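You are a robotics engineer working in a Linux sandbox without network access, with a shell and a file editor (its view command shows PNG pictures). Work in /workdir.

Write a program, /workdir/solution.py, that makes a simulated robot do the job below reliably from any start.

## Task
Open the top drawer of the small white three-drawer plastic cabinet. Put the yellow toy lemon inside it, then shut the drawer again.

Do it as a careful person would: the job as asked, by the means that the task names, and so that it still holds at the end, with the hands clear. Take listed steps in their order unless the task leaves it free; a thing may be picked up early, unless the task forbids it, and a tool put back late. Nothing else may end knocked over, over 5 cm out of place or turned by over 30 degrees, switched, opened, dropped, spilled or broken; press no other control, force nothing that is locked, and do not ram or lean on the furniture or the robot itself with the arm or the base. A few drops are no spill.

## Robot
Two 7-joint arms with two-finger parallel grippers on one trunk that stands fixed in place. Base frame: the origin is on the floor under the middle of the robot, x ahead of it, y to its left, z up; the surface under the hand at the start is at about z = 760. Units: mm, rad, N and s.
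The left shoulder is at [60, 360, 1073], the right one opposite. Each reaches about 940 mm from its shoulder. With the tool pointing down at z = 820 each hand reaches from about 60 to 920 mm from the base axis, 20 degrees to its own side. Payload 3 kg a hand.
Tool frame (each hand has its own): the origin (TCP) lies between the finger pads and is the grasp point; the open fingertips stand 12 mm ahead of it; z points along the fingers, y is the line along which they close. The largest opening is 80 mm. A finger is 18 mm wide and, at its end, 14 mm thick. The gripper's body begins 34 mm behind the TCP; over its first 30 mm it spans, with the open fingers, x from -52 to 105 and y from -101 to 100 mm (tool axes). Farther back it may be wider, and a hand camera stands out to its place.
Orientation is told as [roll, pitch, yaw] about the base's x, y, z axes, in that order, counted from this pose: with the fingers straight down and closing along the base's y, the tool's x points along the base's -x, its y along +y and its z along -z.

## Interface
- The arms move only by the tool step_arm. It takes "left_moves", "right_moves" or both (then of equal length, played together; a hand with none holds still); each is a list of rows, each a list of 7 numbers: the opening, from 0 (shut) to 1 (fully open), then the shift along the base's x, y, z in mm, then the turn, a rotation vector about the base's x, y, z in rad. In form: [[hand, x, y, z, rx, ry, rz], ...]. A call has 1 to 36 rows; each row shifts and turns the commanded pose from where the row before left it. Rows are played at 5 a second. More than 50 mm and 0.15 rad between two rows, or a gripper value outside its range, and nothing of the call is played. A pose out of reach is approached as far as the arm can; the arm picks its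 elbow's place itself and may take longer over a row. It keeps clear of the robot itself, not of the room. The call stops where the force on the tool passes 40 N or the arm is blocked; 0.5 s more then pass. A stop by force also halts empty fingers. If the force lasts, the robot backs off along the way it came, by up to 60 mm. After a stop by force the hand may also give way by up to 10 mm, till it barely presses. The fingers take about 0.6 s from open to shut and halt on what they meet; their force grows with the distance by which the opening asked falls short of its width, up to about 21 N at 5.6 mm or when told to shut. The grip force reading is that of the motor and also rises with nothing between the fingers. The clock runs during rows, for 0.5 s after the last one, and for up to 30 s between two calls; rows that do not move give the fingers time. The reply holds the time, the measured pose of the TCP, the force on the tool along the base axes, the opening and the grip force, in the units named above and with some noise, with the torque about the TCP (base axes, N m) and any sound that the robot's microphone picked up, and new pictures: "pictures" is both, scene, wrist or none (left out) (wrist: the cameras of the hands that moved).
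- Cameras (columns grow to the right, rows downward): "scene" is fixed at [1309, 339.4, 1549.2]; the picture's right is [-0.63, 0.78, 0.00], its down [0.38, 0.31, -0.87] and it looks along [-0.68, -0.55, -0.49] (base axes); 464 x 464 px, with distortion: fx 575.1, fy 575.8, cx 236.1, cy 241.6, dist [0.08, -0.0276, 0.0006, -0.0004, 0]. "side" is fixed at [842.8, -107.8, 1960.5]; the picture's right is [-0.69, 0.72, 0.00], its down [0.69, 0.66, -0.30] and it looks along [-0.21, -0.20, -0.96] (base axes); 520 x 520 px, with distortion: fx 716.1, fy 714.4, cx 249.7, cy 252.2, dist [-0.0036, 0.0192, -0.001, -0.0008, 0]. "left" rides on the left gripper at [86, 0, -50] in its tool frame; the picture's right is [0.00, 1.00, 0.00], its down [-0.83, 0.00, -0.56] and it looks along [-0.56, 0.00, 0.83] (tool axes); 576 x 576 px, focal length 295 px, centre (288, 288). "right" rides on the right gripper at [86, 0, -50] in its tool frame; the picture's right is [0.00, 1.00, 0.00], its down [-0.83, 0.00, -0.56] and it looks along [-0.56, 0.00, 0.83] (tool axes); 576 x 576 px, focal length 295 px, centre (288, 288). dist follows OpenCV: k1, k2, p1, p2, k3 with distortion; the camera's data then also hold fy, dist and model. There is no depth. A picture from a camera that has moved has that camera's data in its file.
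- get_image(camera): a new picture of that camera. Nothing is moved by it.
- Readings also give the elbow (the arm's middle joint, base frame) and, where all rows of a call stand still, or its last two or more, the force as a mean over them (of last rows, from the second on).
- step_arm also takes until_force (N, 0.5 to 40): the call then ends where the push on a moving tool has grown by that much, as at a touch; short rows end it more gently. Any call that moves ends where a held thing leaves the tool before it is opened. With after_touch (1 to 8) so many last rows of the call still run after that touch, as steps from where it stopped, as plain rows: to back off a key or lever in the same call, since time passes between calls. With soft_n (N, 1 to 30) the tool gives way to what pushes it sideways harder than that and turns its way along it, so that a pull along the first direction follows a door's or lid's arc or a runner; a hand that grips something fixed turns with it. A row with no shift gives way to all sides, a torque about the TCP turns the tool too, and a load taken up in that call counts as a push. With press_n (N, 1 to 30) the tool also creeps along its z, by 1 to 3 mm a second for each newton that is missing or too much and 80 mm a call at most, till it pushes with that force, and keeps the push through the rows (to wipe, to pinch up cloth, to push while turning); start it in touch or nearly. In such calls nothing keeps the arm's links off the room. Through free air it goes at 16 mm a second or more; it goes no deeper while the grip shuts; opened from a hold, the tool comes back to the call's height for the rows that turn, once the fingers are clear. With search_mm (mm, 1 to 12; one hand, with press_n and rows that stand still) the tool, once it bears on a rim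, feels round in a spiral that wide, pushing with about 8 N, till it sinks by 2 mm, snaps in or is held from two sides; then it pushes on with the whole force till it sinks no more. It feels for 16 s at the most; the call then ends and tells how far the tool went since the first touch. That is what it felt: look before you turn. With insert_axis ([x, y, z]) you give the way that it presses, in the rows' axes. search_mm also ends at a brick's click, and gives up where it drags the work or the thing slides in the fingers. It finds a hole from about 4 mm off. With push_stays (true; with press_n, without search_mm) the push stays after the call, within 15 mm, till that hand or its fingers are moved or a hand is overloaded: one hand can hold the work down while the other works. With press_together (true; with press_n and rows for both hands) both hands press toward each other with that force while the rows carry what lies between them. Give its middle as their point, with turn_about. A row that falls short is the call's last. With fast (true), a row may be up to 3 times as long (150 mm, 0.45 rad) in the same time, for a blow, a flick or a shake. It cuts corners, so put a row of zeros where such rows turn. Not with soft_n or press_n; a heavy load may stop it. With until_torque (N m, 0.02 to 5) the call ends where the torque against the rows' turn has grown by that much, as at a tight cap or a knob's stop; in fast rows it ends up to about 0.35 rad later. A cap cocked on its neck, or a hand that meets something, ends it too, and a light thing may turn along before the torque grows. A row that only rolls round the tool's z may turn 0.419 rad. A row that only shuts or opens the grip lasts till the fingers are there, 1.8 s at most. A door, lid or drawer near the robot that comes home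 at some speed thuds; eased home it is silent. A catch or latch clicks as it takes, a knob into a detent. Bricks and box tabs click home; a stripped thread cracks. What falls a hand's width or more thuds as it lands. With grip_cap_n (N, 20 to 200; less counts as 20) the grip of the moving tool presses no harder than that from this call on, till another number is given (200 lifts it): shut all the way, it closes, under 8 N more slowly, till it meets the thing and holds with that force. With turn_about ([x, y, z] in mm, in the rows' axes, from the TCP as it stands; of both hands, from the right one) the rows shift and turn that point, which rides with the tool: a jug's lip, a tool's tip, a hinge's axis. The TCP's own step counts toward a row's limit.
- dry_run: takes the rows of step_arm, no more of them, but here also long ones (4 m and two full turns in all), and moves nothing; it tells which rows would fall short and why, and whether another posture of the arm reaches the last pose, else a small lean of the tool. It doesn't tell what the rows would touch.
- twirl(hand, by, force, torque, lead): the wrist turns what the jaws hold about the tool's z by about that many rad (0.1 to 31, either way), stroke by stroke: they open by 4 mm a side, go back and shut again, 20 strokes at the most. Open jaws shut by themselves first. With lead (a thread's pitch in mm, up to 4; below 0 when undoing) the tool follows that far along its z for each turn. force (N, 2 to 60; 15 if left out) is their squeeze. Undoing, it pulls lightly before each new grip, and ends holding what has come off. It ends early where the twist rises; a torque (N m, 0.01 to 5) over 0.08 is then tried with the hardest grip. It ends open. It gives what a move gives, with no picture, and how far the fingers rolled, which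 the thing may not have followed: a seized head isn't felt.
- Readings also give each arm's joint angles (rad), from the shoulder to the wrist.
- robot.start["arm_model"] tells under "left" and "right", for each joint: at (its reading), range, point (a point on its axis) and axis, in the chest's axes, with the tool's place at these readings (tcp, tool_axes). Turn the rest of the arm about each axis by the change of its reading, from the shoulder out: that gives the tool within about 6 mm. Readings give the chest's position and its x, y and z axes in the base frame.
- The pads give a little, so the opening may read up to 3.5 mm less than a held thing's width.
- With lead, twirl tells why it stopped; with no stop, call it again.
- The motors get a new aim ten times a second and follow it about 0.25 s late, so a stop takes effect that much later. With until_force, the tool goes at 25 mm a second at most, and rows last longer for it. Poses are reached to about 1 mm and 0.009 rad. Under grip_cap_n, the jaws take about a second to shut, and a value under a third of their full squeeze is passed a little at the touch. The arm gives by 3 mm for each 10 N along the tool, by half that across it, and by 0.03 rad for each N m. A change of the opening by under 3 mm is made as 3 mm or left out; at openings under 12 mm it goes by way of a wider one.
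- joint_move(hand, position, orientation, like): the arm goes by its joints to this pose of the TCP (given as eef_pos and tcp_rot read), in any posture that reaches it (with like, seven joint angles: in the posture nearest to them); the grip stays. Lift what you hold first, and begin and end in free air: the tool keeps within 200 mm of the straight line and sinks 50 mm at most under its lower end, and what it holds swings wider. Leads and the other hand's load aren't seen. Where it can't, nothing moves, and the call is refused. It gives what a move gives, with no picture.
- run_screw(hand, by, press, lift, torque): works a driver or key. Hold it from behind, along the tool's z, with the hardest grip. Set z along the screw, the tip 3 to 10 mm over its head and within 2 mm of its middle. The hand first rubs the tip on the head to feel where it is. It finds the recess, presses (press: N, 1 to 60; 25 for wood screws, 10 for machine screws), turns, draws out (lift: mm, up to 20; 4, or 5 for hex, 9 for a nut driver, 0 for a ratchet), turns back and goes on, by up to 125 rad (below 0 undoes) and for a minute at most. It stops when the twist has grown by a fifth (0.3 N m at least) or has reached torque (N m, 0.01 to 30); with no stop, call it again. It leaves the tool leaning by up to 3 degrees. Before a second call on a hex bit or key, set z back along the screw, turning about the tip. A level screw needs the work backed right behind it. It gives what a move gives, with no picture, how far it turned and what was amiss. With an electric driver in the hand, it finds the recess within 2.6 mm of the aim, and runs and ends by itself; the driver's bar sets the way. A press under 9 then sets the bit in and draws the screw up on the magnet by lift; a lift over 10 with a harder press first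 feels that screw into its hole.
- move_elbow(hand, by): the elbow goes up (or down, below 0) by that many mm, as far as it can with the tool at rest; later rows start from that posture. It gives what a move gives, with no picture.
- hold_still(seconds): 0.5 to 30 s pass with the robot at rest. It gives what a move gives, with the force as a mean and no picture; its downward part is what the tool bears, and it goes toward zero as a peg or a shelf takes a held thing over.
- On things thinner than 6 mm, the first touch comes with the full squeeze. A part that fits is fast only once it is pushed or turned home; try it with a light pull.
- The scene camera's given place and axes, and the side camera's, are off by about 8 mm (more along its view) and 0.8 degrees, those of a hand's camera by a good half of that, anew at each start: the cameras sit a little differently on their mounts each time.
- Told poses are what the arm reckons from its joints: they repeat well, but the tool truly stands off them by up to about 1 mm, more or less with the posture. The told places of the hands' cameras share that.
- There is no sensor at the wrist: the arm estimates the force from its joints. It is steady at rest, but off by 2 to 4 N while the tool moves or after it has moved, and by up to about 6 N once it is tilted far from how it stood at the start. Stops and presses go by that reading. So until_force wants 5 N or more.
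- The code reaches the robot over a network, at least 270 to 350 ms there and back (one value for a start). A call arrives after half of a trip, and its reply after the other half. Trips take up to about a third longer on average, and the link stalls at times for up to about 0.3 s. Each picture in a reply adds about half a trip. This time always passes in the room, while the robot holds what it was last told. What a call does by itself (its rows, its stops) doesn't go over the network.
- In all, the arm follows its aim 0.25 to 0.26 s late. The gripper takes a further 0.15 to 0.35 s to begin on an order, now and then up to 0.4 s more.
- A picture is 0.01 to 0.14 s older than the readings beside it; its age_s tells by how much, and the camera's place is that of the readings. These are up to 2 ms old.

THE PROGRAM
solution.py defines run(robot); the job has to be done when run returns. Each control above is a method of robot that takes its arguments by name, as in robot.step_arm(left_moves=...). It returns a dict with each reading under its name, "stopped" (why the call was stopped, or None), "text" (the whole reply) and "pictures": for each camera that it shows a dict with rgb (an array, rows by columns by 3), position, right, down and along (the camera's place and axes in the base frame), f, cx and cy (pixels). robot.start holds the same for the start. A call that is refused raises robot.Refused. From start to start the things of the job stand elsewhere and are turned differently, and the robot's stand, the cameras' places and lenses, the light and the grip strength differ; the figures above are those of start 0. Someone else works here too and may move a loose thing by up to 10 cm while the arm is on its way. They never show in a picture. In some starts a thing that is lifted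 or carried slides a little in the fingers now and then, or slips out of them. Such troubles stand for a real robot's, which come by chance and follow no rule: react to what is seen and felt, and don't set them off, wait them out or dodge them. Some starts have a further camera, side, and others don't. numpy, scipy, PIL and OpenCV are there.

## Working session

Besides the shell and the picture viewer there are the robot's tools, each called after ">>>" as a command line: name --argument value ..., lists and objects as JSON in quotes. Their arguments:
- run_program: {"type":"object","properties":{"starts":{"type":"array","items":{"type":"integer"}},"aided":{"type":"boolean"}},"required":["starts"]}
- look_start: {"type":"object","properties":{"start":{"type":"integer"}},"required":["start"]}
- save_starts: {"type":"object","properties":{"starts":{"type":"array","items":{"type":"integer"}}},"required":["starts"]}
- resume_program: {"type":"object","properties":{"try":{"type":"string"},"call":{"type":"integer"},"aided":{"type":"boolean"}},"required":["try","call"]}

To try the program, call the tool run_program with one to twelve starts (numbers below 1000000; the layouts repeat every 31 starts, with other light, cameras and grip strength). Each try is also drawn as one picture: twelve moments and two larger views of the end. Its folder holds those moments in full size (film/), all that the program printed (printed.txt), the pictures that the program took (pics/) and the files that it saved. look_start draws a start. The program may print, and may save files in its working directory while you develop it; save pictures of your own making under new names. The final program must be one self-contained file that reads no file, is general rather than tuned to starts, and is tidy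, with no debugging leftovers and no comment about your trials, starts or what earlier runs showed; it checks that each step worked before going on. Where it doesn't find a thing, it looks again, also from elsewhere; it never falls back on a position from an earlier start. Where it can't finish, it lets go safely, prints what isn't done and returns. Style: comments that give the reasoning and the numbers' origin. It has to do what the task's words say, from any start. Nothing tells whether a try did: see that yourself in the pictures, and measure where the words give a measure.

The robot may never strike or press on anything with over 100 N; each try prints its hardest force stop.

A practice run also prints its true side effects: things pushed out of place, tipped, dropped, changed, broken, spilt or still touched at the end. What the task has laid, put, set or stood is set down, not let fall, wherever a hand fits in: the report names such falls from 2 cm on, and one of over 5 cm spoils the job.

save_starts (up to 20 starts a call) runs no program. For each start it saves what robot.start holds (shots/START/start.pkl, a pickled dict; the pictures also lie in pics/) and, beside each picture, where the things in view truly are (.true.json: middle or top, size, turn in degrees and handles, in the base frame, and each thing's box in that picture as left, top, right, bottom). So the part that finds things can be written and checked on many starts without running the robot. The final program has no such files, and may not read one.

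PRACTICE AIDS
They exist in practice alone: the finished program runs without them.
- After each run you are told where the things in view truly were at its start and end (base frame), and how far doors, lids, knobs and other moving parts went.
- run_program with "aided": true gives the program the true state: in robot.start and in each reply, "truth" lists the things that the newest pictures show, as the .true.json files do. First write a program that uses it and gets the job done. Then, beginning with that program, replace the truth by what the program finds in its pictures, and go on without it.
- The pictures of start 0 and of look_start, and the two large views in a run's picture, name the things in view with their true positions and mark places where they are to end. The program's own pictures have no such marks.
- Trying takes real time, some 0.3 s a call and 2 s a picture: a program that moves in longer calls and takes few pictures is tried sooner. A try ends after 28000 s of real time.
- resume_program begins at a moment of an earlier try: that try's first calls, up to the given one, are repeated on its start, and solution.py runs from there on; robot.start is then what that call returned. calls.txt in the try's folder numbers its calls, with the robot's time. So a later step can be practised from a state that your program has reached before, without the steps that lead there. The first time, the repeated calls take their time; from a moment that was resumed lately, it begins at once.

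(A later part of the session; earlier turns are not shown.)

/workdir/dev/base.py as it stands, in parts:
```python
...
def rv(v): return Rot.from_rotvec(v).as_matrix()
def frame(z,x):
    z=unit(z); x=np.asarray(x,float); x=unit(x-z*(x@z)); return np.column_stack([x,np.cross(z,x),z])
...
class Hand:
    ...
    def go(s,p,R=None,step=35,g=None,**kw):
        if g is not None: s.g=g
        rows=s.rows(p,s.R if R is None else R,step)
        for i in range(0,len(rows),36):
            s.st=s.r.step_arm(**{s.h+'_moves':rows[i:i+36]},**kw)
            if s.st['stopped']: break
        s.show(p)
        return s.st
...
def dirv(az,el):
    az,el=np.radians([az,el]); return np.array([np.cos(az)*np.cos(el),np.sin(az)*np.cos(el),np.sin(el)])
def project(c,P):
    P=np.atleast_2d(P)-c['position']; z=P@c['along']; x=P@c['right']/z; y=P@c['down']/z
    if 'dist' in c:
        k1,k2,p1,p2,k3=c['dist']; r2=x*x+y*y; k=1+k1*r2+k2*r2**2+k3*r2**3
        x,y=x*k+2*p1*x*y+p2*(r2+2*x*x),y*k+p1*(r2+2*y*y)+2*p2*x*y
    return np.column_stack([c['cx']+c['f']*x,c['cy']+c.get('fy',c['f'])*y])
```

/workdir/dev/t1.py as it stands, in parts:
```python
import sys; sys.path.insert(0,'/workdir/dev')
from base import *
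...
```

>>> run_program --starts '[0]' --aided true

```text
start 0: the program ran to its end; ended at 20 s after 10 calls; force stops 0; side effects: none; picture: runs/003_start0/film.png
truly, at the start (base frame, mm): top plastic drawer middle [1052.0, -384.0, 976.0], slid to 0.0 (shut 0.0, open 210.0); toy lemon middle [572.0, -366.0, 785.0], turned -22.0 degrees; tilt lock knob middle [413.0, -535.0, 1233.0], turned to 0.0 degrees (shut 0.0, open 90.0); camera pan head middle [423.0, -552.0, 1215.0], turned to -0.0 degrees (shut 0.0, open 35.0); side depth camera middle [441.0, -537.0, 1262.0], turned to 27.0 degrees (shut 0.0, open 55.0); pan lock knob middle [430.0, -573.0, 1212.0], turned to 0.0 degrees (shut 0.0, open 90.0); side camera plug middle [466.0, -562.0, 1231.0], turned -90.0 degrees; memory stick middle [339.0, -479.0, 839.0], turned -90.0 degrees; side camera cable middle [406.0, -628.0, 922.0]; recorder power switch middle [279.0, -479.0, 824.0], turned to -11.0 degrees (shut -11.0, open 11.0); recorder cable plug middle [334.0, -539.0, 839.0], turned -90.0 degrees; camera recorder middle [305.0, -545.0, 791.0], turned -90.0 degrees; record button middle [279.0, -605.0, 823.0], slid to -0.0 (shut 0.0, open 2.0)
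truly, at the end (base frame, mm): top plastic drawer middle [1052.0, -384.0, 976.0], slid to 0.0 (shut 0.0, open 210.0); toy lemon middle [572.0, -366.0, 785.0], turned -22.0 degrees; top plastic drawer inside top [1020.0, -348.0, 963.0], turned -138.0 degrees; toy pepper middle [824.0, -207.0, 782.0], turned -114.0 degrees; marker middle [731.0, -172.0, 769.0], turned -124.0 degrees; coffee pod middle [744.0, -293.0, 782.0], turned -65.0 degrees; small play cup middle [977.0, -37.0, 790.0], turned -90.0 degrees; flat wooden bar middle [830.0, -24.0, 767.0], turned -63.0 degrees; small plastic cabinet middle [1054.0, -386.0, 918.0], turned -138.0 degrees; marker cap middle [703.0, -213.0, 769.0], turned -124.0 degrees; shim block middle [1045.0, -211.0, 775.0], turned -134.0 degrees; middle plastic drawer middle [1052.0, -384.0, 896.0], slid to 0.0 (shut 0.0, open 210.0); small screwdriver middle [736.0, -53.0, 767.0], turned -43.0 degrees; toy carrot middle [636.0, -178.0, 780.0], turned -20.0 degrees; shim block middle [881.0, -383.0, 775.0], turned -128.0 degrees; marker cap middle [890.0, 39.0, 769.0], turned -7.0 degrees
truly, parts that move: top plastic drawer slides from 0 (shut) to 210 (open) mm: 0 at the start, 0 to 0 on the way, 0 at the end; tilt lock knob turns from 0 (shut) to 90 (open) degrees: 0 at the start, 0 to 0 on the way, 0 at the end; camera pan head turns from 0 (shut) to 35 (open) degrees: -0 at the start, -0 to -0 on the way, -0 at the end; side depth camera turns from 0 (shut) to 55 (open) degrees: 27 at the start, 27 to 27 on the way, 27 at the end; pan lock knob turns from 0 (shut) to 90 (open) degrees: 0 at the start, 0 to 0 on the way, 0 at the end; recorder power switch turns from -11 (shut) to 11 (open) degrees: -11 at the start, -11 to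 -11 on the way, -11 at the end; record button slides from 0 (shut) to 2 (open) mm: -0 at the start, -0 to -0 on the way, -0 at the end; middle plastic drawer slides from 0 (shut) to 210 (open) mm: 0 at the start, 0 to 0 on the way, 0 at the end
0 0.1 q [ 0.08 -0.58  0.17  2.29  0.09  1.43  0.21] el [-48.0, -355.0, 1380.8] stop None err 0.5
right t 5.7 p [ 619.6 -200.  1200.8] rot [-0.002, 0.003, -0.002] F [-1.1, -0.7, 1.7] o 80.0 0.0 q [ 0.07  0.07  0.22  1.65 -0.02  1.43  0.29] el [160.9, -335.2, 1383.0] stop None err 0.9
right t 8.3 p [ 805.5 -107.3 1141. ] rot [0.002, -0.523, -0.611] F [1.8, -1.7, -0.1] o 80.0 0.0 q [ 0.36  0.63  0.09  1.09 -0.54  1.19  1.19] el [294.0, -263.1, 1279.0] stop None err 2.3
right t 10.6 p [ 838.5 -145.7 1083.9] rot [0.006, -1.051, -0.695] F [0.9, 0.5, -0.5] o 80.0 0.1 q [ 0.53  0.66 -0.18  1.33 -1.09  0.92  1.71] el [289.0, -240.9, 1273.1] stop None err 0.9
right t 12.7 p [ 859.5 -167.9 1052.9] rot [0.0, -1.48, -0.704] F [1.6, -1.1, -0.7] o 80.0 0.1 q [ 1.    1.02 -0.96  1.35 -1.03  0.72  2.04] el [275.0, -149.0, 1198.9] stop None err 0.8
right t 14.4 p [ 897.8 -213.3 1052.3] rot [-0.024, -1.489, -0.675] F [1.0, 0.7, 0.8] o 80.0 0.1 q [ 0.86  1.08 -0.95  1.23 -1.02  0.65  2.01] el [307.2, -175.1, 1181.0] stop None err 1.5
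right t 15.8 p [ 859.6 -167.4 1023.8] rot [-0.009, -1.48, -0.689] F [1.4, 0.1, 0.2] o 80.0 0.2 q [ 1.02  1.09 -0.99  1.35 -0.99  0.69  2.07] el [277.1, -140.9, 1179.8] stop None err 1.3
right t 18.1 p [ 858.  -168.  1025.2] rot [1.456, -0.837, -2.12] F [0.9, 0.1, -0.4] o 80.0 0.1 q [ 1.21  1.72 -1.6   1.47  0.4   0.39  2.07] el [248.0, -97.1, 1027.9] stop None err 2.3
right t 19.4 p [ 859.7 -169.3 1025.8] rot [1.447, -0.815, -2.115] F [1.1, 1.5, -0.6] o 80.0 0.2 q [ 1.2   1.72 -1.6   1.46  0.4   0.39  2.08] el [249.1, -97.0, 1030.0] stop None err 68.3
time_s: 19.4
left_eef_pos: [479.6, 299.6, 1200.3]
left_tcp_rot: [0.0, 0.0, 0.0]
left_contact_force: [-0.3, -1.8, -0.8]
left_ft_torque: [0.14, 0.05, -0.02]
left_opening: 80.0
left_grasp_force: 0.0
left_joint angles: [0.298, -0.435, -0.126, 2.18, -0.054, 1.393, 0.192]
left_elbow: [7.1, 386.9, 1393.9]
right_eef_pos: [859.7, -169.3, 1025.8]
right_tcp_rot: [1.447, -0.815, -2.115]
right_contact_force: [1.1, 1.5, -0.6]
right_ft_torque: [-0.25, 0.66, 0.07]
right_opening: 80.0
right_grasp_force: 0.2
right_joint angles: [1.204, 1.716, -1.6, 1.463, 0.403, 0.393, 2.08]
right_elbow: [249.1, -97.0, 1030.0]
right hand out of reach, approached as far as the arm can: row 1 (row 1: joint 2, 7 at its end (1 is at the shoulder); short by 7.0 mm and 0.087 rad)
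right joints allow a turn about the tool's z of: [0.0, -6.283]
chest position: [0.1, 0.2, 1073.0]
chest axes: [[1.0, 0.0, 0.0], [0.0, 1.0, 0.0], [0.0, 0.0, 1.0]]
```

```bash
cd /workdir; ls runs/003_start0 runs/003_start0/pics; cat runs/003_start0/calls.txt; head -c 3000 runs/003_start0/printed.txt
cat > mp.py <<'E'
import sys,cv2,numpy as np
out=sys.argv[1]; n=int(sys.argv[2]); S=int(sys.argv[3])
ims=[]
for f in sys.argv[4:]:
    im=cv2.imread(f); im=cv2.resize(im,(S,S),interpolation=cv2.INTER_CUBIC if S>im.shape[0] else cv2.INTER_AREA)
    cv2.putText(im,'/'.join([f.split('/')[-3][:16],f.split('/')[-1]]) if f.count('/')>1 else f,(5,18),0,0.5,(0,255,0),1); ims.append(im)
while len(ims)%n: ims.append(np.zeros_like(ims[0]))
cv2.imwrite(out,np.vstack([np.hstack(ims[i:i+n]) for i in range(0,len(ims),n)]))
E
python3 mp.py v/a.png 3 640 $(ls runs/003_start0/pics/*right.png | tail -7 | head -6)
```

```text
runs/003_start0:
calls.txt
film
film.png
pics
printed.txt
solution.py

runs/003_start0/pics:
000_left.json
000_left.png
000_right.json
000_right.png
000_scene.json
000_scene.png
000_side.json
000_side.png
003_right.json
003_right.png
003_scene.json
003_scene.png
004_right.json
004_right.png
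004_scene.json
004_scene.png
005_right.json
005_right.png
006_right.json
006_right.png
006_scene.json
006_scene.png
007_right.json
007_right.png
009_right.json
009_right.png
009_scene.json
009_scene.png
010_right.json
010_right.png
010_scene.json
010_scene.png
1 2.1 s step_arm
2 3.7 s step_arm
3 5.7 s step_arm
4 8.3 s step_arm
5 10.6 s step_arm
6 12.7 s step_arm
7 14.4 s step_arm
8 15.8 s step_arm
9 18.1 s step_arm
10 19.4 s step_arm
dict_keys(['stopped', 'text', 'time_s', 'left_eef_pos', 'left_tcp_rot', 'left_contact_force', 'left_ft_torque', 'left_opening', 'left_grasp_force', 'left_joint angles', 'left_elbow', 'right_eef_pos', 'right_tcp_rot', 'right_contact_force', 'right_ft_torque', 'right_opening', 'right_grasp_force', 'right_joint angles', 'right_elbow', 'chest position', 'chest axes', 'truth', 'pictures', 'arm_model'])
{'top plastic drawer': {'name': 'top plastic drawer', 'centre': [1052.0, -384.0, 976.0], 'handles': [[939.0, -257.0, 1023.0]], 'moves': 'slides', 'axis': [-0.67, 0.74, 0.0], 'now': 0.0, 'shut_open': [0.0, 210.0]}, 'toy lemon': {'name': 'toy lemon', 'centre': [572.0, -366.0, 785.0], 'size': [70.0, 51.0, 51.0], 'yaw': -22.0, 'tilt': 0, 'foot_top_z': [760.0, 811.0]}, 'tilt lock knob': {'name': 'tilt lock knob', 'centre': [413.0, -535.0, 1233.0], 'handles': [[412.0, -534.0, 1233.0]], 'moves': 'turns', 'axis': [-0.8, 0.6, 0.0], 'pivot': [423.0, -542.0, 1233.0], 'now': 0.0, 'shut_open': [0.0, 90.0]}, 'camera pan head': {'name': 'camera pan head', 'centre': [423.0, -552.0, 1215.0], 'handles': [[392.0, -573.0, 1217.0]], 'moves': 'turns', 'axis': [0.0, 0.0, 1.0], 'pivot': [430.0, -548.0, 1198.0], 'now': -0.0, 'shut_open': [0.0, 35.0]}, 'side depth camera': {'name': 'side depth camera', 'centre': [441.0, -537.0, 1262.0], 'handles': [[441.0, -536.0, 1265.0]],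 'moves': 'turns', 'axis': [-0.8, 0.6, 0.0], 'pivot': [430.0, -548.0, 1234.0], 'now': 27.0, 'shut_open': [0.0, 55.0]}, 'pan lock knob': {'name': 'pan lock knob', 'centre': [430.0, -573.0, 1212.0], 'handles': [[430.0, -574.0, 1212.0]], 'moves': 'turns', 'axis': [0.0, -1.0, 0.0], 'pivot': [430.0, -561.0, 1212.0], 'now': 0.0, 'shut_open': [0.0, 90.0]}, 'side camera plug': {'name': 'side camera plug', 'centre': [466.0, -562.0, 1231.0], 'size': [15.0, 12.0, 40.0], 'yaw': -90.0, 'tilt': 170, 'foot_top_z': [1210.0, 1252.0]}, 'memory stick': {'name': 'memory stick', 'centre': [339.0, -479.0, 839.0], 'size': [19.0, 10.0, 50.0], 'yaw': -90.0, 'tilt': 0, 'foot_top_z': [814.0, 864.0]}, 'side camera cable': {'name': 'side camera cable', 'centre': [406.0, -628.0, 922.0], 'corners': [[469.0, -563.0, 1210.0], [334.0, -539.0, 870.0], [326.0, -705.0, 820.0], [401.0, -687.0, 763.0]], 'top_z': 1210.0}, 'recorder power switch': {'name': 'recorder power switch', 'centre': [279.0, -479.0, 824.0], 'handles': [[287.0, -479.0, 830.0]], 'moves': 'turns', 'axis': [0.0, 1.0, 0.0], 'pivot': [279.0, -479.0, 824.0], 'now': -11.0, 'shut_open': [-11.0, 11.0]}, 'recorder cable plug': {'name': 'recorder cable plug', 'centre': [334.0, -539.0, 839.0], 'size': [18.0, 10.0, 50.0], 'yaw': -90.0, 'tilt': 0, 'foot_top_z': [814.0, 864.0]}, 'camera recorder': {'name': 'camera recorder', 'centre': [305.0, -545.0, 791.0], 'size': [190.0, 120.0, 62.0], 'yaw': -90.0, 'tilt': 0, 'foot_top_z': [760.0, 822.0]}, 'record button': {'name': 'record button', 'centre': [279.0, -605.0, 823.0], 'handles': [[279.0, -605.0, 826.0]], 'moves': 'slides', 'axis': [0.0, 0.0, 
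```

View /workdir/v/a.png

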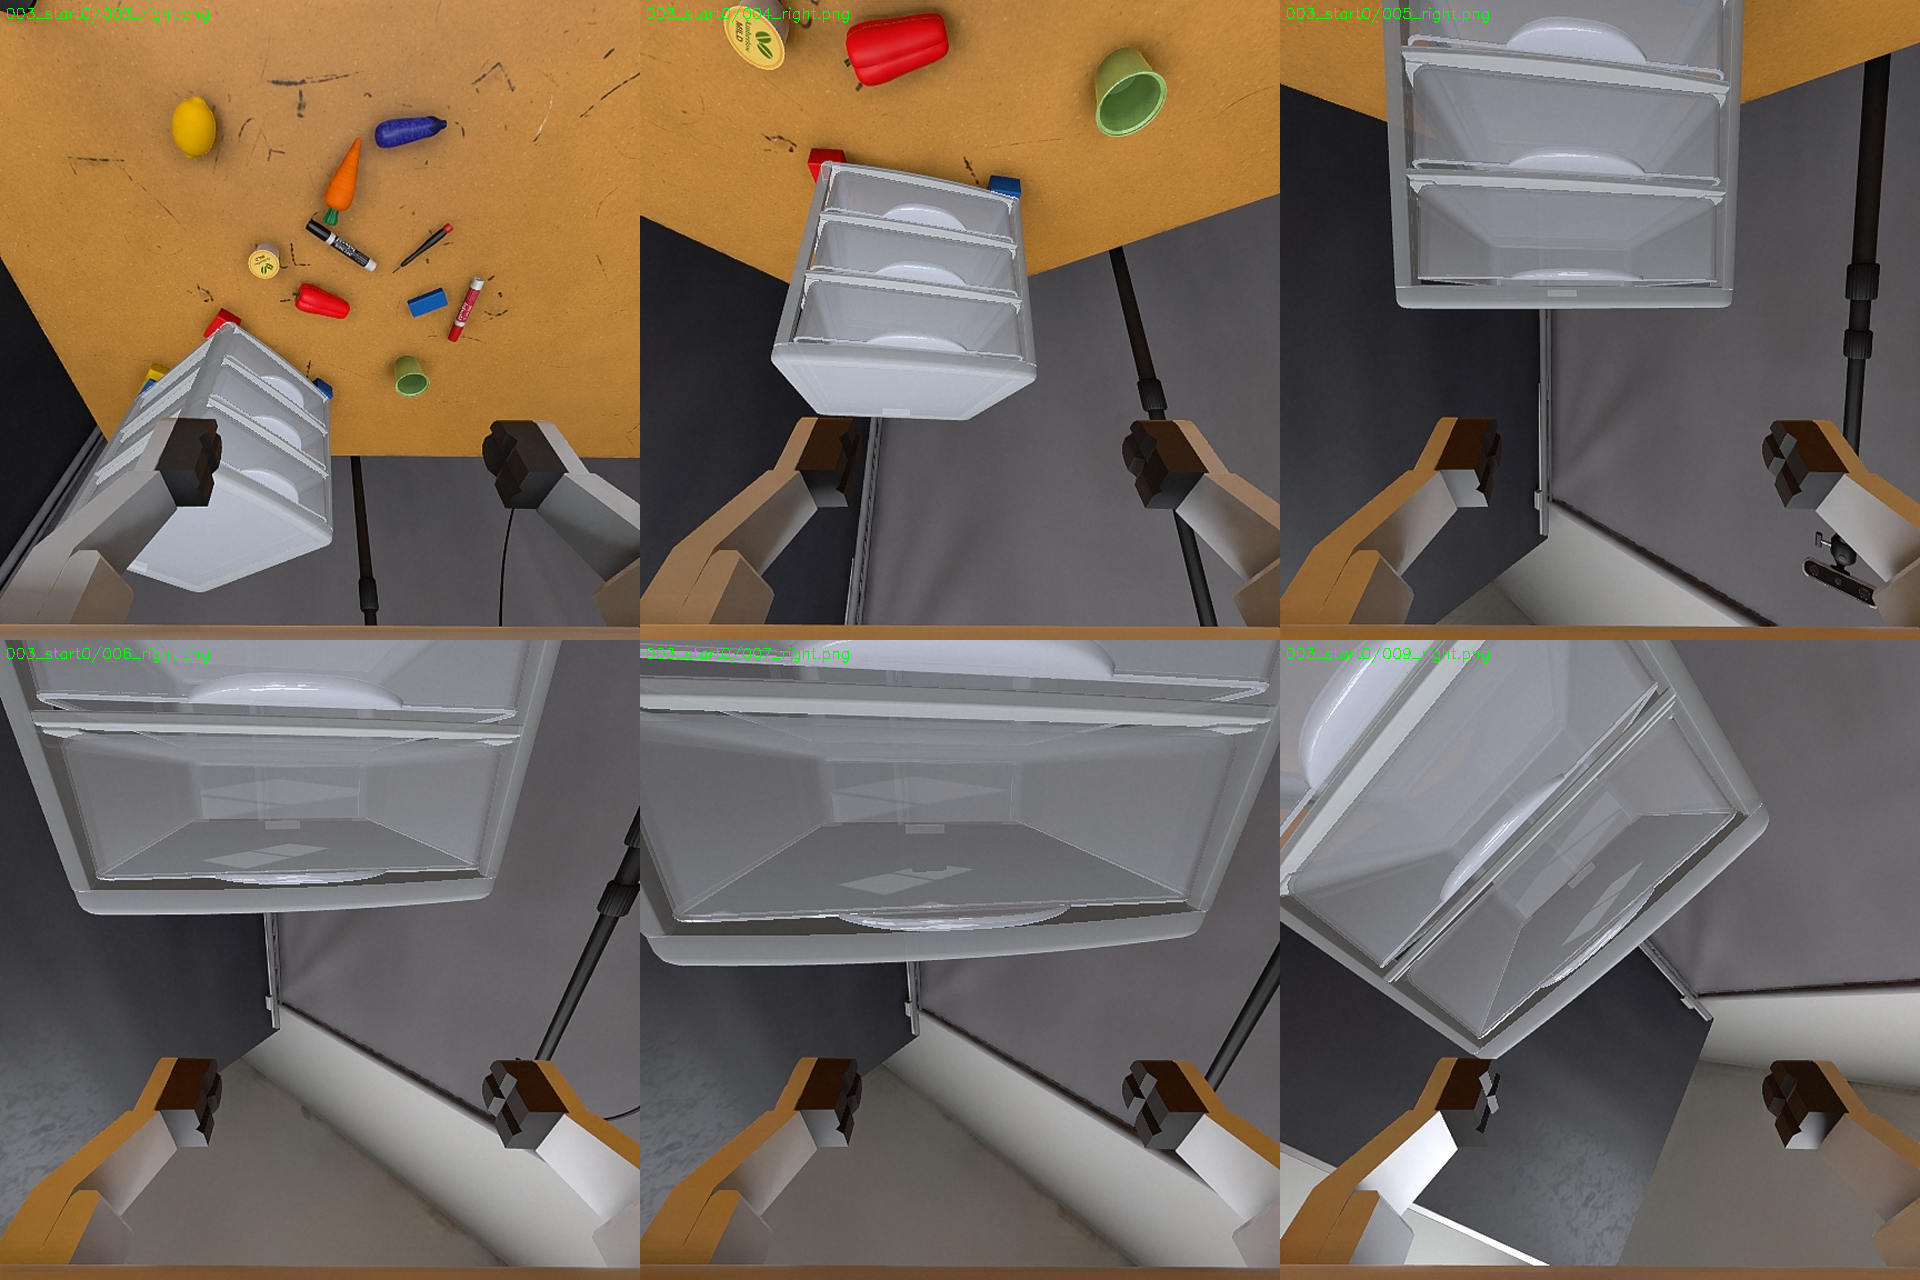

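```bash
cd /workdir; cat > dev/e1.py <<'E'
def run(robot):
    np.set_printoptions(precision=2,suppress=True,linewidth=200)
    st=robot.start
    H=np.array([939,-257,1023.]); a=dirv(132,0); l=dirv(222,0); up=np.array([0,0,1.])
    L=Hand(robot,'left',st); L.go([480,300,1200])
    h=Hand(robot,'right',L.st)
    h.go([420,-250,1200]); h.go([620,-200,1200])
    h.go([760,-330,1150],frame(dirv(20,-60),-up),pictures='both')
    h.go([800,-330,1100],frame(dirv(35,-35),-up),pictures='wrist')
    h.go([850,-290,1085],frame(dirv(35,-35),-up),pictures='wrist')
    h.go([860,-250,1130],frame(dirv(10,-50),-up),pictures='wrist')
    h.go([900,-230,1180],frame(dirv(-10,-60),-up),pictures='wrist')
    h.go(H+a*150+up*60,frame(dirv(-40,-30),-up),pictures='wrist')
    for t in h.st['truth']: print(t)
    h.go(H+a*120+up*0,frame(dirv(-35,-10),-dirv(55,0)),pictures='both')
    h.go(H+a*50,frame(dirv(-35,0),-dirv(55,0)),pictures='both')
    print(h.st['text'])
    for t in h.st['truth']: print(t)
E
cat dev/base.py dev/e1.py > solution.py
```

```text
(no output)
```

>>> run_program --starts '[0]' --aided true

```text
start 0: the program ran to its end; ended at 25 s after 11 calls; force stops 0; side effects: none; picture: runs/004_start0/film.png
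truly, at the start (base frame, mm): top plastic drawer middle [1052.0, -384.0, 976.0], slid to 0.0 (shut 0.0, open 210.0); toy lemon middle [572.0, -366.0, 785.0], turned -22.0 degrees; tilt lock knob middle [413.0, -535.0, 1233.0], turned to 0.0 degrees (shut 0.0, open 90.0); camera pan head middle [423.0, -552.0, 1215.0], turned to -0.0 degrees (shut 0.0, open 35.0); side depth camera middle [441.0, -537.0, 1262.0], turned to 27.0 degrees (shut 0.0, open 55.0); pan lock knob middle [430.0, -573.0, 1212.0], turned to 0.0 degrees (shut 0.0, open 90.0); side camera plug middle [466.0, -562.0, 1231.0], turned -90.0 degrees; memory stick middle [339.0, -479.0, 839.0], turned -90.0 degrees; side camera cable middle [406.0, -628.0, 922.0]; recorder power switch middle [279.0, -479.0, 824.0], turned to -11.0 degrees (shut -11.0, open 11.0); recorder cable plug middle [334.0, -539.0, 839.0], turned -90.0 degrees; camera recorder middle [305.0, -545.0, 791.0], turned -90.0 degrees; record button middle [279.0, -605.0, 823.0], slid to -0.0 (shut 0.0, open 2.0)
truly, at the end (base frame, mm): top plastic drawer middle [1052.0, -384.0, 976.0], slid to 0.0 (shut 0.0, open 210.0); toy lemon middle [572.0, -366.0, 785.0], turned -22.0 degrees; top plastic drawer inside top [1020.0, -348.0, 963.0], turned -138.0 degrees; small plastic cabinet middle [1054.0, -386.0, 918.0], turned -138.0 degrees; middle plastic drawer middle [1052.0, -384.0, 896.0], slid to 0.0 (shut 0.0, open 210.0); toy pepper middle [824.0, -207.0, 782.0], turned -114.0 degrees; shim block middle [1045.0, -211.0, 775.0], turned -134.0 degrees; coffee pod middle [744.0, -293.0, 782.0], turned -65.0 degrees; shim block middle [881.0, -383.0, 775.0], turned -128.0 degrees; bottom plastic drawer middle [1052.0, -384.0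, 815.0], slid to 0.0 (shut 0.0, open 210.0); small play cup middle [977.0, -37.0, 790.0], turned -90.0 degrees; marker middle [731.0, -172.0, 769.0], turned -124.0 degrees; marker cap middle [703.0, -213.0, 769.0], turned -124.0 degrees; flat wooden bar middle [830.0, -24.0, 767.0], turned -63.0 degrees; small screwdriver middle [736.0, -53.0, 767.0], turned -43.0 degrees; marker cap middle [890.0, 39.0, 769.0], turned -7.0 degrees
truly, parts that move: top plastic drawer slides from 0 (shut) to 210 (open) mm: 0 at the start, 0 to 0 on the way, 0 at the end; tilt lock knob turns from 0 (shut) to 90 (open) degrees: 0 at the start, 0 to 0 on the way, 0 at the end; camera pan head turns from 0 (shut) to 35 (open) degrees: -0 at the start, -0 to -0 on the way, -0 at the end; side depth camera turns from 0 (shut) to 55 (open) degrees: 27 at the start, 27 to 27 on the way, 27 at the end; pan lock knob turns from 0 (shut) to 90 (open) degrees: 0 at the start, 0 to 0 on the way, 0 at the end; recorder power switch turns from -11 (shut) to 11 (open) degrees: -11 at the start, -11 to -11 on the way, -11 at the end; record button slides from 0 (shut) to 2 (open) mm: -0 at the start, -0 to -0 on the way, -0 at the end; middle plastic drawer slides from 0 (shut) to 210 (open) mm: 0 at the start, 0 to 0 on the way, 0 at the end
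sition: [-0.0, 0.3, 1073.0]
chest axes: [[1.0, 0.0, 0.0001], [0.0, 1.0, -0.0001], [-0.0001, 0.0001, 1.0]]
{'name': 'top plastic drawer', 'centre': [1052.0, -384.0, 976.0], 'handles': [[939.0, -257.0, 1023.0]], 'moves': 'slides', 'axis': [-0.67, 0.74, 0.0], 'now': 0.0, 'shut_open': [0.0, 210.0]}
{'name': 'toy lemon', 'centre': [572.0, -366.0, 785.0], 'size': [70.0, 51.0, 51.0], 'yaw': -22.0, 'tilt': 0, 'foot_top_z': [760.0, 811.0]}
{'name': 'top plastic drawer inside', 'top': [1020.0, -348.0, 963.0], 'size': [216.0, 184.0], 'yaw': -138.0}
{'name': 'small plastic cabinet', 'centre': [1054.0, -386.0, 918.0], 'size': [270.0, 322.0, 257.0], 'yaw': -138.0, 'tilt': 0, 'foot_top_z': [790.0, 1047.0]}
{'name': 'middle plastic drawer', 'centre': [1052.0, -384.0, 896.0], 'handles': [[939.0, -257.0, 943.0]], 'moves': 'slides', 'axis': [-0.67, 0.74, 0.0], 'now': 0.0, 'shut_open': [0.0, 210.0]}
{'name': 'toy pepper', 'centre': [824.0, -207.0, 782.0], 'size': [102.0, 45.0, 45.0], 'yaw': -114.0, 'tilt': 0, 'foot_top_z': [760.0, 805.0]}
{'name': 'shim block', 'centre': [1045.0, -211.0, 775.0], 'size': [44.0, 44.0, 30.0], 'yaw': -134.0, 'tilt': 0, 'foot_top_z': [760.0, 790.0]}
{'name': 'coffee pod', 'centre': [744.0, -293.0, 782.0], 'size': [46.0, 46.0, 44.0], 'yaw': -65.0, 'tilt': 0, 'foot_top_z': [760.0, 804.0]}
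{'name': 'shim block', 'centre': [881.0, -383.0, 775.0], 'size': [42.0, 56.0, 30.0], 'yaw': -128.0, 'tilt': 0, 'foot_top_z': [760.0, 790.0]}
{'name': 'bottom plastic drawer', 'centre': [1052.0, -384.0, 815.0], 'handles': [[939.0, -257.0, 862.0]], 'moves': 'slides', 'axis': [-0.67, 0.74, 0.0], 'now': 0.0, 'shut_open': [0.0, 210.0]}
{'name': 'small play cup', 'centre': [977.0, -37.0, 790.0], 'size': [62.0, 60.0, 60.0], 'yaw': -90.0, 'tilt': 0, 'foot_top_z': [760.0, 820.0]}
{'name': 'marker', 'centre': [731.0, -172.0, 769.0], 'size': [116.0, 18.0, 18.0], 'yaw': -124.0, 'tilt': 0, 'foot_top_z': [760.0, 778.0]}
{'name': 'marker cap', 'centre': [703.0, -213.0, 769.0], 'size': [36.0, 19.0, 19.0], 'yaw': -124.0, 'tilt': 0, 'foot_top_z': [760.0, 779.0]}
{'name': 'flat wooden bar', 'centre': [830.0, -24.0, 767.0], 'size': [62.0, 32.0, 15.0], 'yaw': -63.0, 'tilt': 0, 'foot_top_z': [760.0, 775.0]}
{'name': 'small screwdriver', 'centre': [736.0, -53.0, 767.0], 'size': [112.0, 13.0, 15.0], 'yaw': -43.0, 'tilt': 0, 'foot_top_z': [760.0, 775.0]}
{'name': 'marker cap', 'centre': [890.0, 39.0, 769.0], 'size': [36.0, 19.0, 19.0], 'yaw': -7.0, 'tilt': 0, 'foot_top_z': [760.0, 779.0]}
```

```bash
cd /workdir; grep -v "^{" runs/004_start0/printed.txt | cut -c1-260 | tail -36; python3 mp.py v/a.png 3 640 $(ls runs/004_start0/pics/*right.png | sed -n '3,6p;8,9p')
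```

```text
left t 2.1 p [ 479.   299.3 1199.9] rot [-0.002, 0.0, -0.002] F [-1.2, -1.6, 1.4] o 80.0 0.0 q [ 0.3  -0.44 -0.13  2.18 -0.05  1.39  0.19] el [6.1, 387.9, 1393.9] stop None err 1.2
right t 3.7 p [ 419.7 -249.5 1200.4] rot [-0.004, 0.002, -0.002] F [0.3, -1.1, 0.4] o 80.0 0.1 q [ 0.08 -0.58  0.17  2.29  0.09  1.43  0.21] el [-48.0, -355.0, 1380.8] stop None err 0.7
right t 5.7 p [ 619.9 -200.6 1199.9] rot [-0.002, 0.003, -0.002] F [-0.8, -0.8, 1.7] o 80.0 0.0 q [ 0.07  0.07  0.22  1.65 -0.02  1.43  0.29] el [160.9, -335.2, 1383.0] stop None err 0.6
right t 8.4 p [ 760.7 -329.1 1149.5] rot [0.0, -0.527, 0.349] F [0.9, -1.2, 0.1] o 80.0 0.1 q [-0.11  0.19  0.14  1.79  0.22  0.67 -0.47] el [201.0, -364.1, 1367.9] stop None err 1.2
right t 10.6 p [ 800.4 -330.6 1100.1] rot [0.004, -0.958, 0.611] F [-0.3, -1.0, -2.2] o 80.0 0.1 q [-0.39  0.36  0.46  1.8   1.08  0.41 -1.52] el [240.1, -394.9, 1343.1] stop None err 0.7
right t 12.0 p [ 850.1 -290.2 1085.4] rot [-0.005, -0.96, 0.613] F [-1.9, -2.1, -1.2] o 80.0 0.0 q [-0.26  0.53  0.42  1.61  0.94  0.34 -1.38] el [284.9, -384.9, 1307.9] stop None err 0.5
right t 13.9 p [ 860.  -250.3 1129.9] rot [0.0, -0.697, 0.171] F [0.6, -0.5, -0.9] o 80.0 0.1 q [ 0.33  0.51 -0.24  1.49  0.26  0.47 -0.2 ] el [277.9, -305.9, 1310.0] stop None err 0.3
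right t 15.9 p [ 899.8 -229.  1179.6] rot [0.002, -0.525, -0.171] F [1.2, -1.6, 0.3] o 80.0 0.0 q [ 0.33  0.91 -0.39  0.62  0.15  1.15  0.31] el [349.8, -292.2, 1206.9] stop None err 1.1
right t 18.2 p [ 838.6 -147.2 1083.2] rot [0.012, -1.047, -0.714] F [1.4, -1.7, -0.4] o 80.0 0.1 q [ 1.06  0.91 -1.    1.38 -0.34  0.68  1.41] el [256.2, -153.1, 1231.8] stop None err 1.7
right t 22.7 p [ 858.8 -167.8 1022.9] rot [-1.398, 0.004, 0.963] F [0.7, -0.3, -0.4] o 80.0 0.0 q [ 1.05  1.08 -1.07  1.43 -0.92  0.5   0.44] el [270.1, -138.1, 1188.1] stop None err 0.1
right t 24.2 p [ 904.9 -219.  1023.1] rot [-1.565, 0.005, 0.96] F [0.2, -0.2, -1.2] o 80.0 0.1 q [ 0.93  1.26 -1.16  1.25 -0.98  0.48  0.59] el [307.0, -156.9, 1140.1] stop None err 1.1
time_s: 24.2
left_eef_pos: [479.2, 299.6, 1199.9]
left_tcp_rot: [0.0, 0.0, 0.0]
left_contact_force: [-1.1, 0.3, 0.8]
left_ft_torque: [-0.04, -0.03, 0.02]
left_opening: 80.0
left_grasp_force: 0.0
left_joint angles: [0.298, -0.435, -0.126, 2.182, -0.054, 1.391, 0.192]
left_elbow: [6.8, 386.9, 1393.9]
right_eef_pos: [904.9, -219.0, 1023.1]
right_tcp_rot: [-1.565, 0.005, 0.96]
right_contact_force: [0.2, -0.2, -1.2]
right_ft_torque: [-0.03, 0.44, 0.18]
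right_opening: 80.0
right_grasp_force: 0.1
right_joint angles: [0.927, 1.257, -1.164, 1.255, -0.976, 0.48, 0.586]
right_elbow: [307.0, -156.9, 1140.1]
right joints allow a turn about the tool's z of: [2.094, -4.189]
chest position: [-0.0, 0.3, 1073.0]
chest axes: [[1.0, 0.0, 0.0001], [0.0, 1.0, -0.0001], [-0.0001, 0.0001, 1.0]]
```

View /workdir/v/a.png

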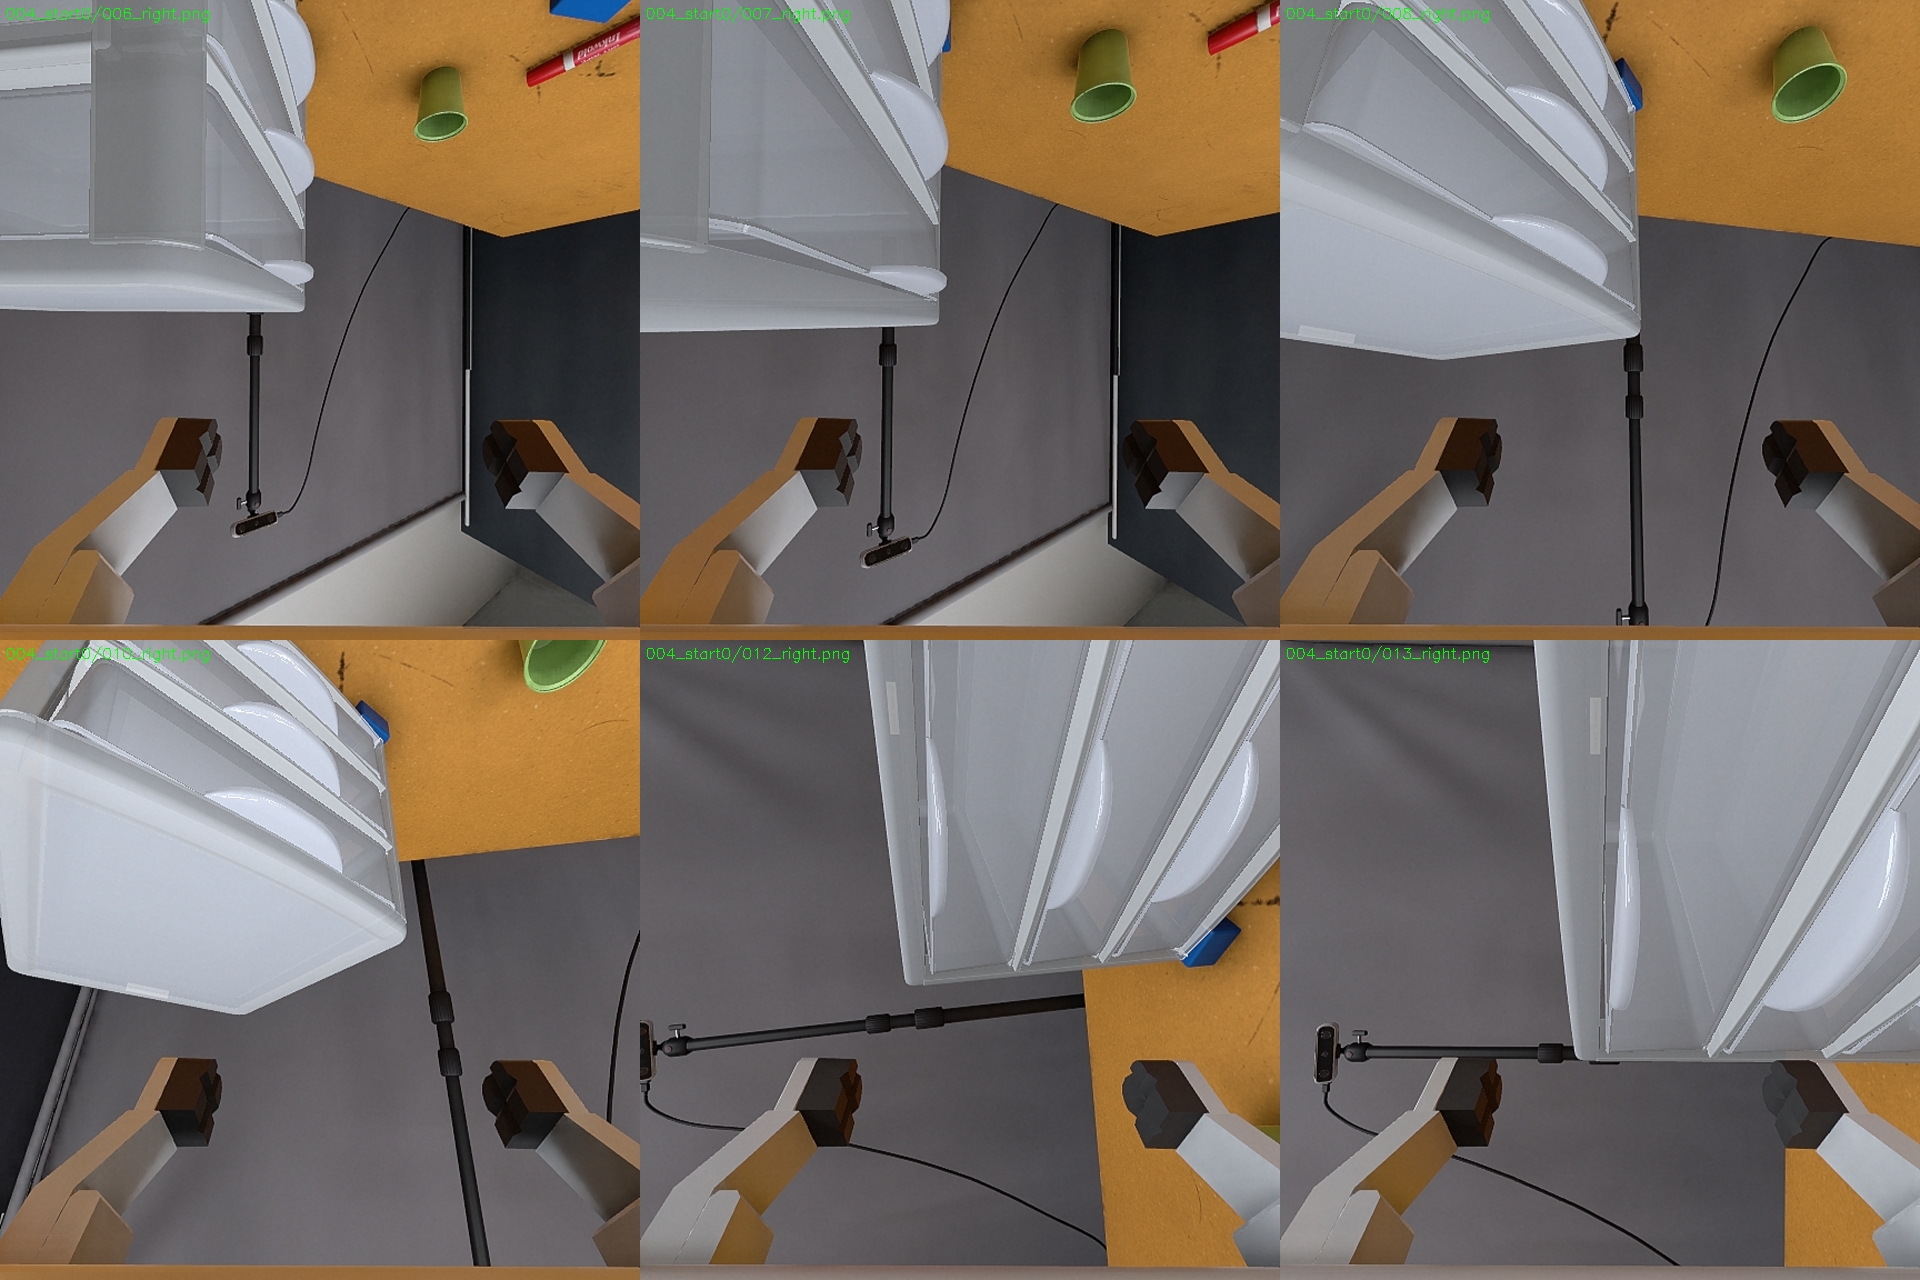

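```bash
cd /workdir; cat > dev/util.py <<'E'
import sys,json,glob,pickle; sys.path.insert(0,'/workdir/dev')
from base import *
np.set_printoptions(precision=2,suppress=True,linewidth=200)
def load(f):
    c={k:(np.array(v) if isinstance(v,list) else v) for k,v in json.load(open(f.replace('.png','.json'))).items()}
    c['rgb']=cv2.imread(f)[...,::-1].copy(); c['file']=f; return c
def fix(c,e):
    M=np.column_stack([c['right'],c['down'],c['along']]); M=Rot.from_matrix(M).as_matrix()
    d=dict(c); d['position']=c['position']+M@e[:3]; N=M@rv(e[3:6])
    d['right'],d['down'],d['along']=N.T; return d
def ray(c,uv):
    uv=np.atleast_2d(uv)
    return c['along']+np.outer((uv[:,0]-c['cx'])/c['f'],c['right'])+np.outer((uv[:,1]-c['cy'])/c['f'],c['down'])
def onz(c,uv,z):
    r=ray(c,uv); return c['position']+r*((z-c['position'][2])/r[:,2])[:,None]
def warp(c,O,ex,ey,nx,ny):
    X,Y=np.meshgrid(np.arange(nx),np.arange(ny))
    P=O+X.reshape(-1,1)*ex+Y.reshape(-1,1)*ey
    uv=project(c,P).astype(np.float32); uv[(P-c['position'])@c['along']<5]=-10
    return cv2.remap(c['rgb'],uv[:,0].reshape(ny,nx),uv[:,1].reshape(ny,nx),cv2.INTER_CUBIC)
E
cat > dev/cal.py <<'E'
from util import *
fs=['runs/003_start0/pics/000_right.png']+[f'runs/003_start0/pics/{i:03d}_right.png' for i in (3,4)]+sorted(glob.glob('runs/004_start0/pics/*right.png'))[1:]
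C=[load(f) for f in fs]
O=np.array([200,-700,760.])
W=[];M=[]
for c in C:
    w=warp(c,O,np.array([1.,0,0]),np.array([0,1.,0]),1050,1000)
    hsv=cv2.cvtColor(w,cv2.COLOR_RGB2HSV); m=((hsv[...,0]>12)&(hsv[...,0]<21)&(hsv[...,1]>120)&(hsv[...,2]>90)).astype(np.uint8)
    m=cv2.morphologyEx(m,cv2.MORPH_CLOSE,np.ones((7,7))); m=cv2.erode(m,np.ones((33,33)))
    g=w[...,0].astype(np.float32); g=cv2.GaussianBlur(g,(0,0),1.5)-cv2.GaussianBlur(g,(0,0),6)
    W.append(g);M.append(m)
obs=[]
for i in range(len(C)):
  for j in range(i+1,len(C)):
    m=M[i]&M[j]
    p=cv2.goodFeaturesToTrack(W[i],60,0.05,25,mask=m,blockSize=9)
    if p is None: continue
    n=0
    for x,y in p[:,0].astype(int):
        if min(x,y)<36 or x>1010 or y>960: continue
        r=cv2.matchTemplate(W[j][y-35:y+36,x-35:x+36],W[i][y-15:y+16,x-15:x+16],cv2.TM_CCOEFF_NORMED)
        _,v,_,(a,b)=cv2.minMaxLoc(r)
        if v<0.75 or min(a,b)<1 or max(a,b)>39: continue
        sx=(r[b,a-1]-r[b,a+1])/(2*(r[b,a-1]-2*v+r[b,a+1])); sy=(r[b-1,a]-r[b+1,a])/(2*(r[b-1,a]-2*v+r[b+1,a]))
        obs.append((i,j,project(C[i],O+[x,y,0])[0],project(C[j],O+[x+a-20+sx,y+b-20+sy,0])[0])); n+=1
    print(i,j,n,end='; ')
def res(e):
    D=[fix(c,e) for c in C]
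    return np.concatenate([project(D[j],onz(D[i],a,760))[0]-b for i,j,a,b in obs]+[e[:3]/5*.3,e[3:]/0.008*.3])
r=least_squares(res,np.zeros(6),loss='soft_l1',f_scale=.5,x_scale=[1,1,1,.003,.003,.003])
print(r.x[:3],np.degrees(r.x[3:]),np.median(abs(res(np.zeros(6)))),np.median(abs(r.fun)))
np.save('dev/e0.npy',r.x)
E
python3 dev/cal.py
```

```text
0 1 27; 0 2 4; 0 3 4; 0 4 5; 0 5 2; 0 6 4; 0 7 4; 0 8 0; 0 9 0; 0 10 1; 1 2 6; 1 3 10; 1 4 6; 1 5 10; 1 6 12; 1 7 9; 1 8 5; 1 9 7; 1 10 0; 2 3 17; 2 4 18; 2 5 19; 2 6 35; 2 7 36; 2 8 6; 2 9 13; 2 10 2; 3 4 2; 3 5 18; 3 6 17; 3 7 12; 3 9 9; 3 10 0; 4 5 27; 4 6 24; 4 7 25; 4 9 9; 4 10 0; 5 6 28; 5 7 25; 5 9 12; 5 10 0; 6 7 36; 6 8 0; 6 9 23; 6 10 3; 7 8 0; 7 9 17; 7 10 1; 8 9 0; 9 10 0; [-9.22  3.16  1.85] [-0.34  0.14 -0.5 ] 2.810168988277894 0.36181055709445786
```

```bash
cd /workdir; cat > dev/rect.py <<'E'
from util import *
e=np.load('dev/e0.npy')
a=dirv(131.7,0); l=dirv(221.7,0); up=np.array([0,0,1.]); C0=np.array([1054,-386,0.])
def grid(im,x0,dx,y0,dy):
    im=im[...,::-1].copy(); im=cv2.convertScaleAbs(im,alpha=1.8,beta=-130)
    for X in range(-400,1200,10):
        x=int(round((X-x0)/dx))
        if 0<=x<im.shape[1]:
            cv2.line(im,(x,0),(x,8 if X%50 else 16),(0,255,0))
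            if X%50==0: cv2.putText(im,str(X),(x-12,28),0,.4,(0,255,0))
        y=int(round((X-y0)/dy))
        if 0<=y<im.shape[0]:
            for xx in (0,im.shape[1]//2,im.shape[1]-8): cv2.line(im,(xx,y),(xx+8,y),(0,0,255))
            cv2.putText(im,str(X),(10,y+4),0,.35,(0,0,255))
    return im
if __name__=='__main__':
    out=[]
    for f in ['003_start0/pics/005','003_start0/pics/006','003_start0/pics/004','004_start0/pics/012']:
        c=fix(load(f'runs/{f}_right.png'),e)
        out.append(grid(warp(c,C0+a*152-l*150+up*1060,l/3,-up/3,900,480),-150,1/3,1060,-1/3))
    o2=[]
    for f in ['004_start0/pics/008','004_start0/pics/010','003_start0/pics/004','003_start0/pics/003']:
        c=fix(load(f'runs/{f}_right.png'),e)
        o2.append(grid(warp(c,C0+a*120-l*150+up*1022,l/3,a/3,900,250),-150,1/3,120,1/3))
    cv2.imwrite('v/a.png',np.vstack([np.hstack(out[:2]),np.hstack(out[2:]),np.hstack(o2[:2]),np.hstack(o2[2:])]))
E
python3 dev/rect.py
```

```text
(no output)
```

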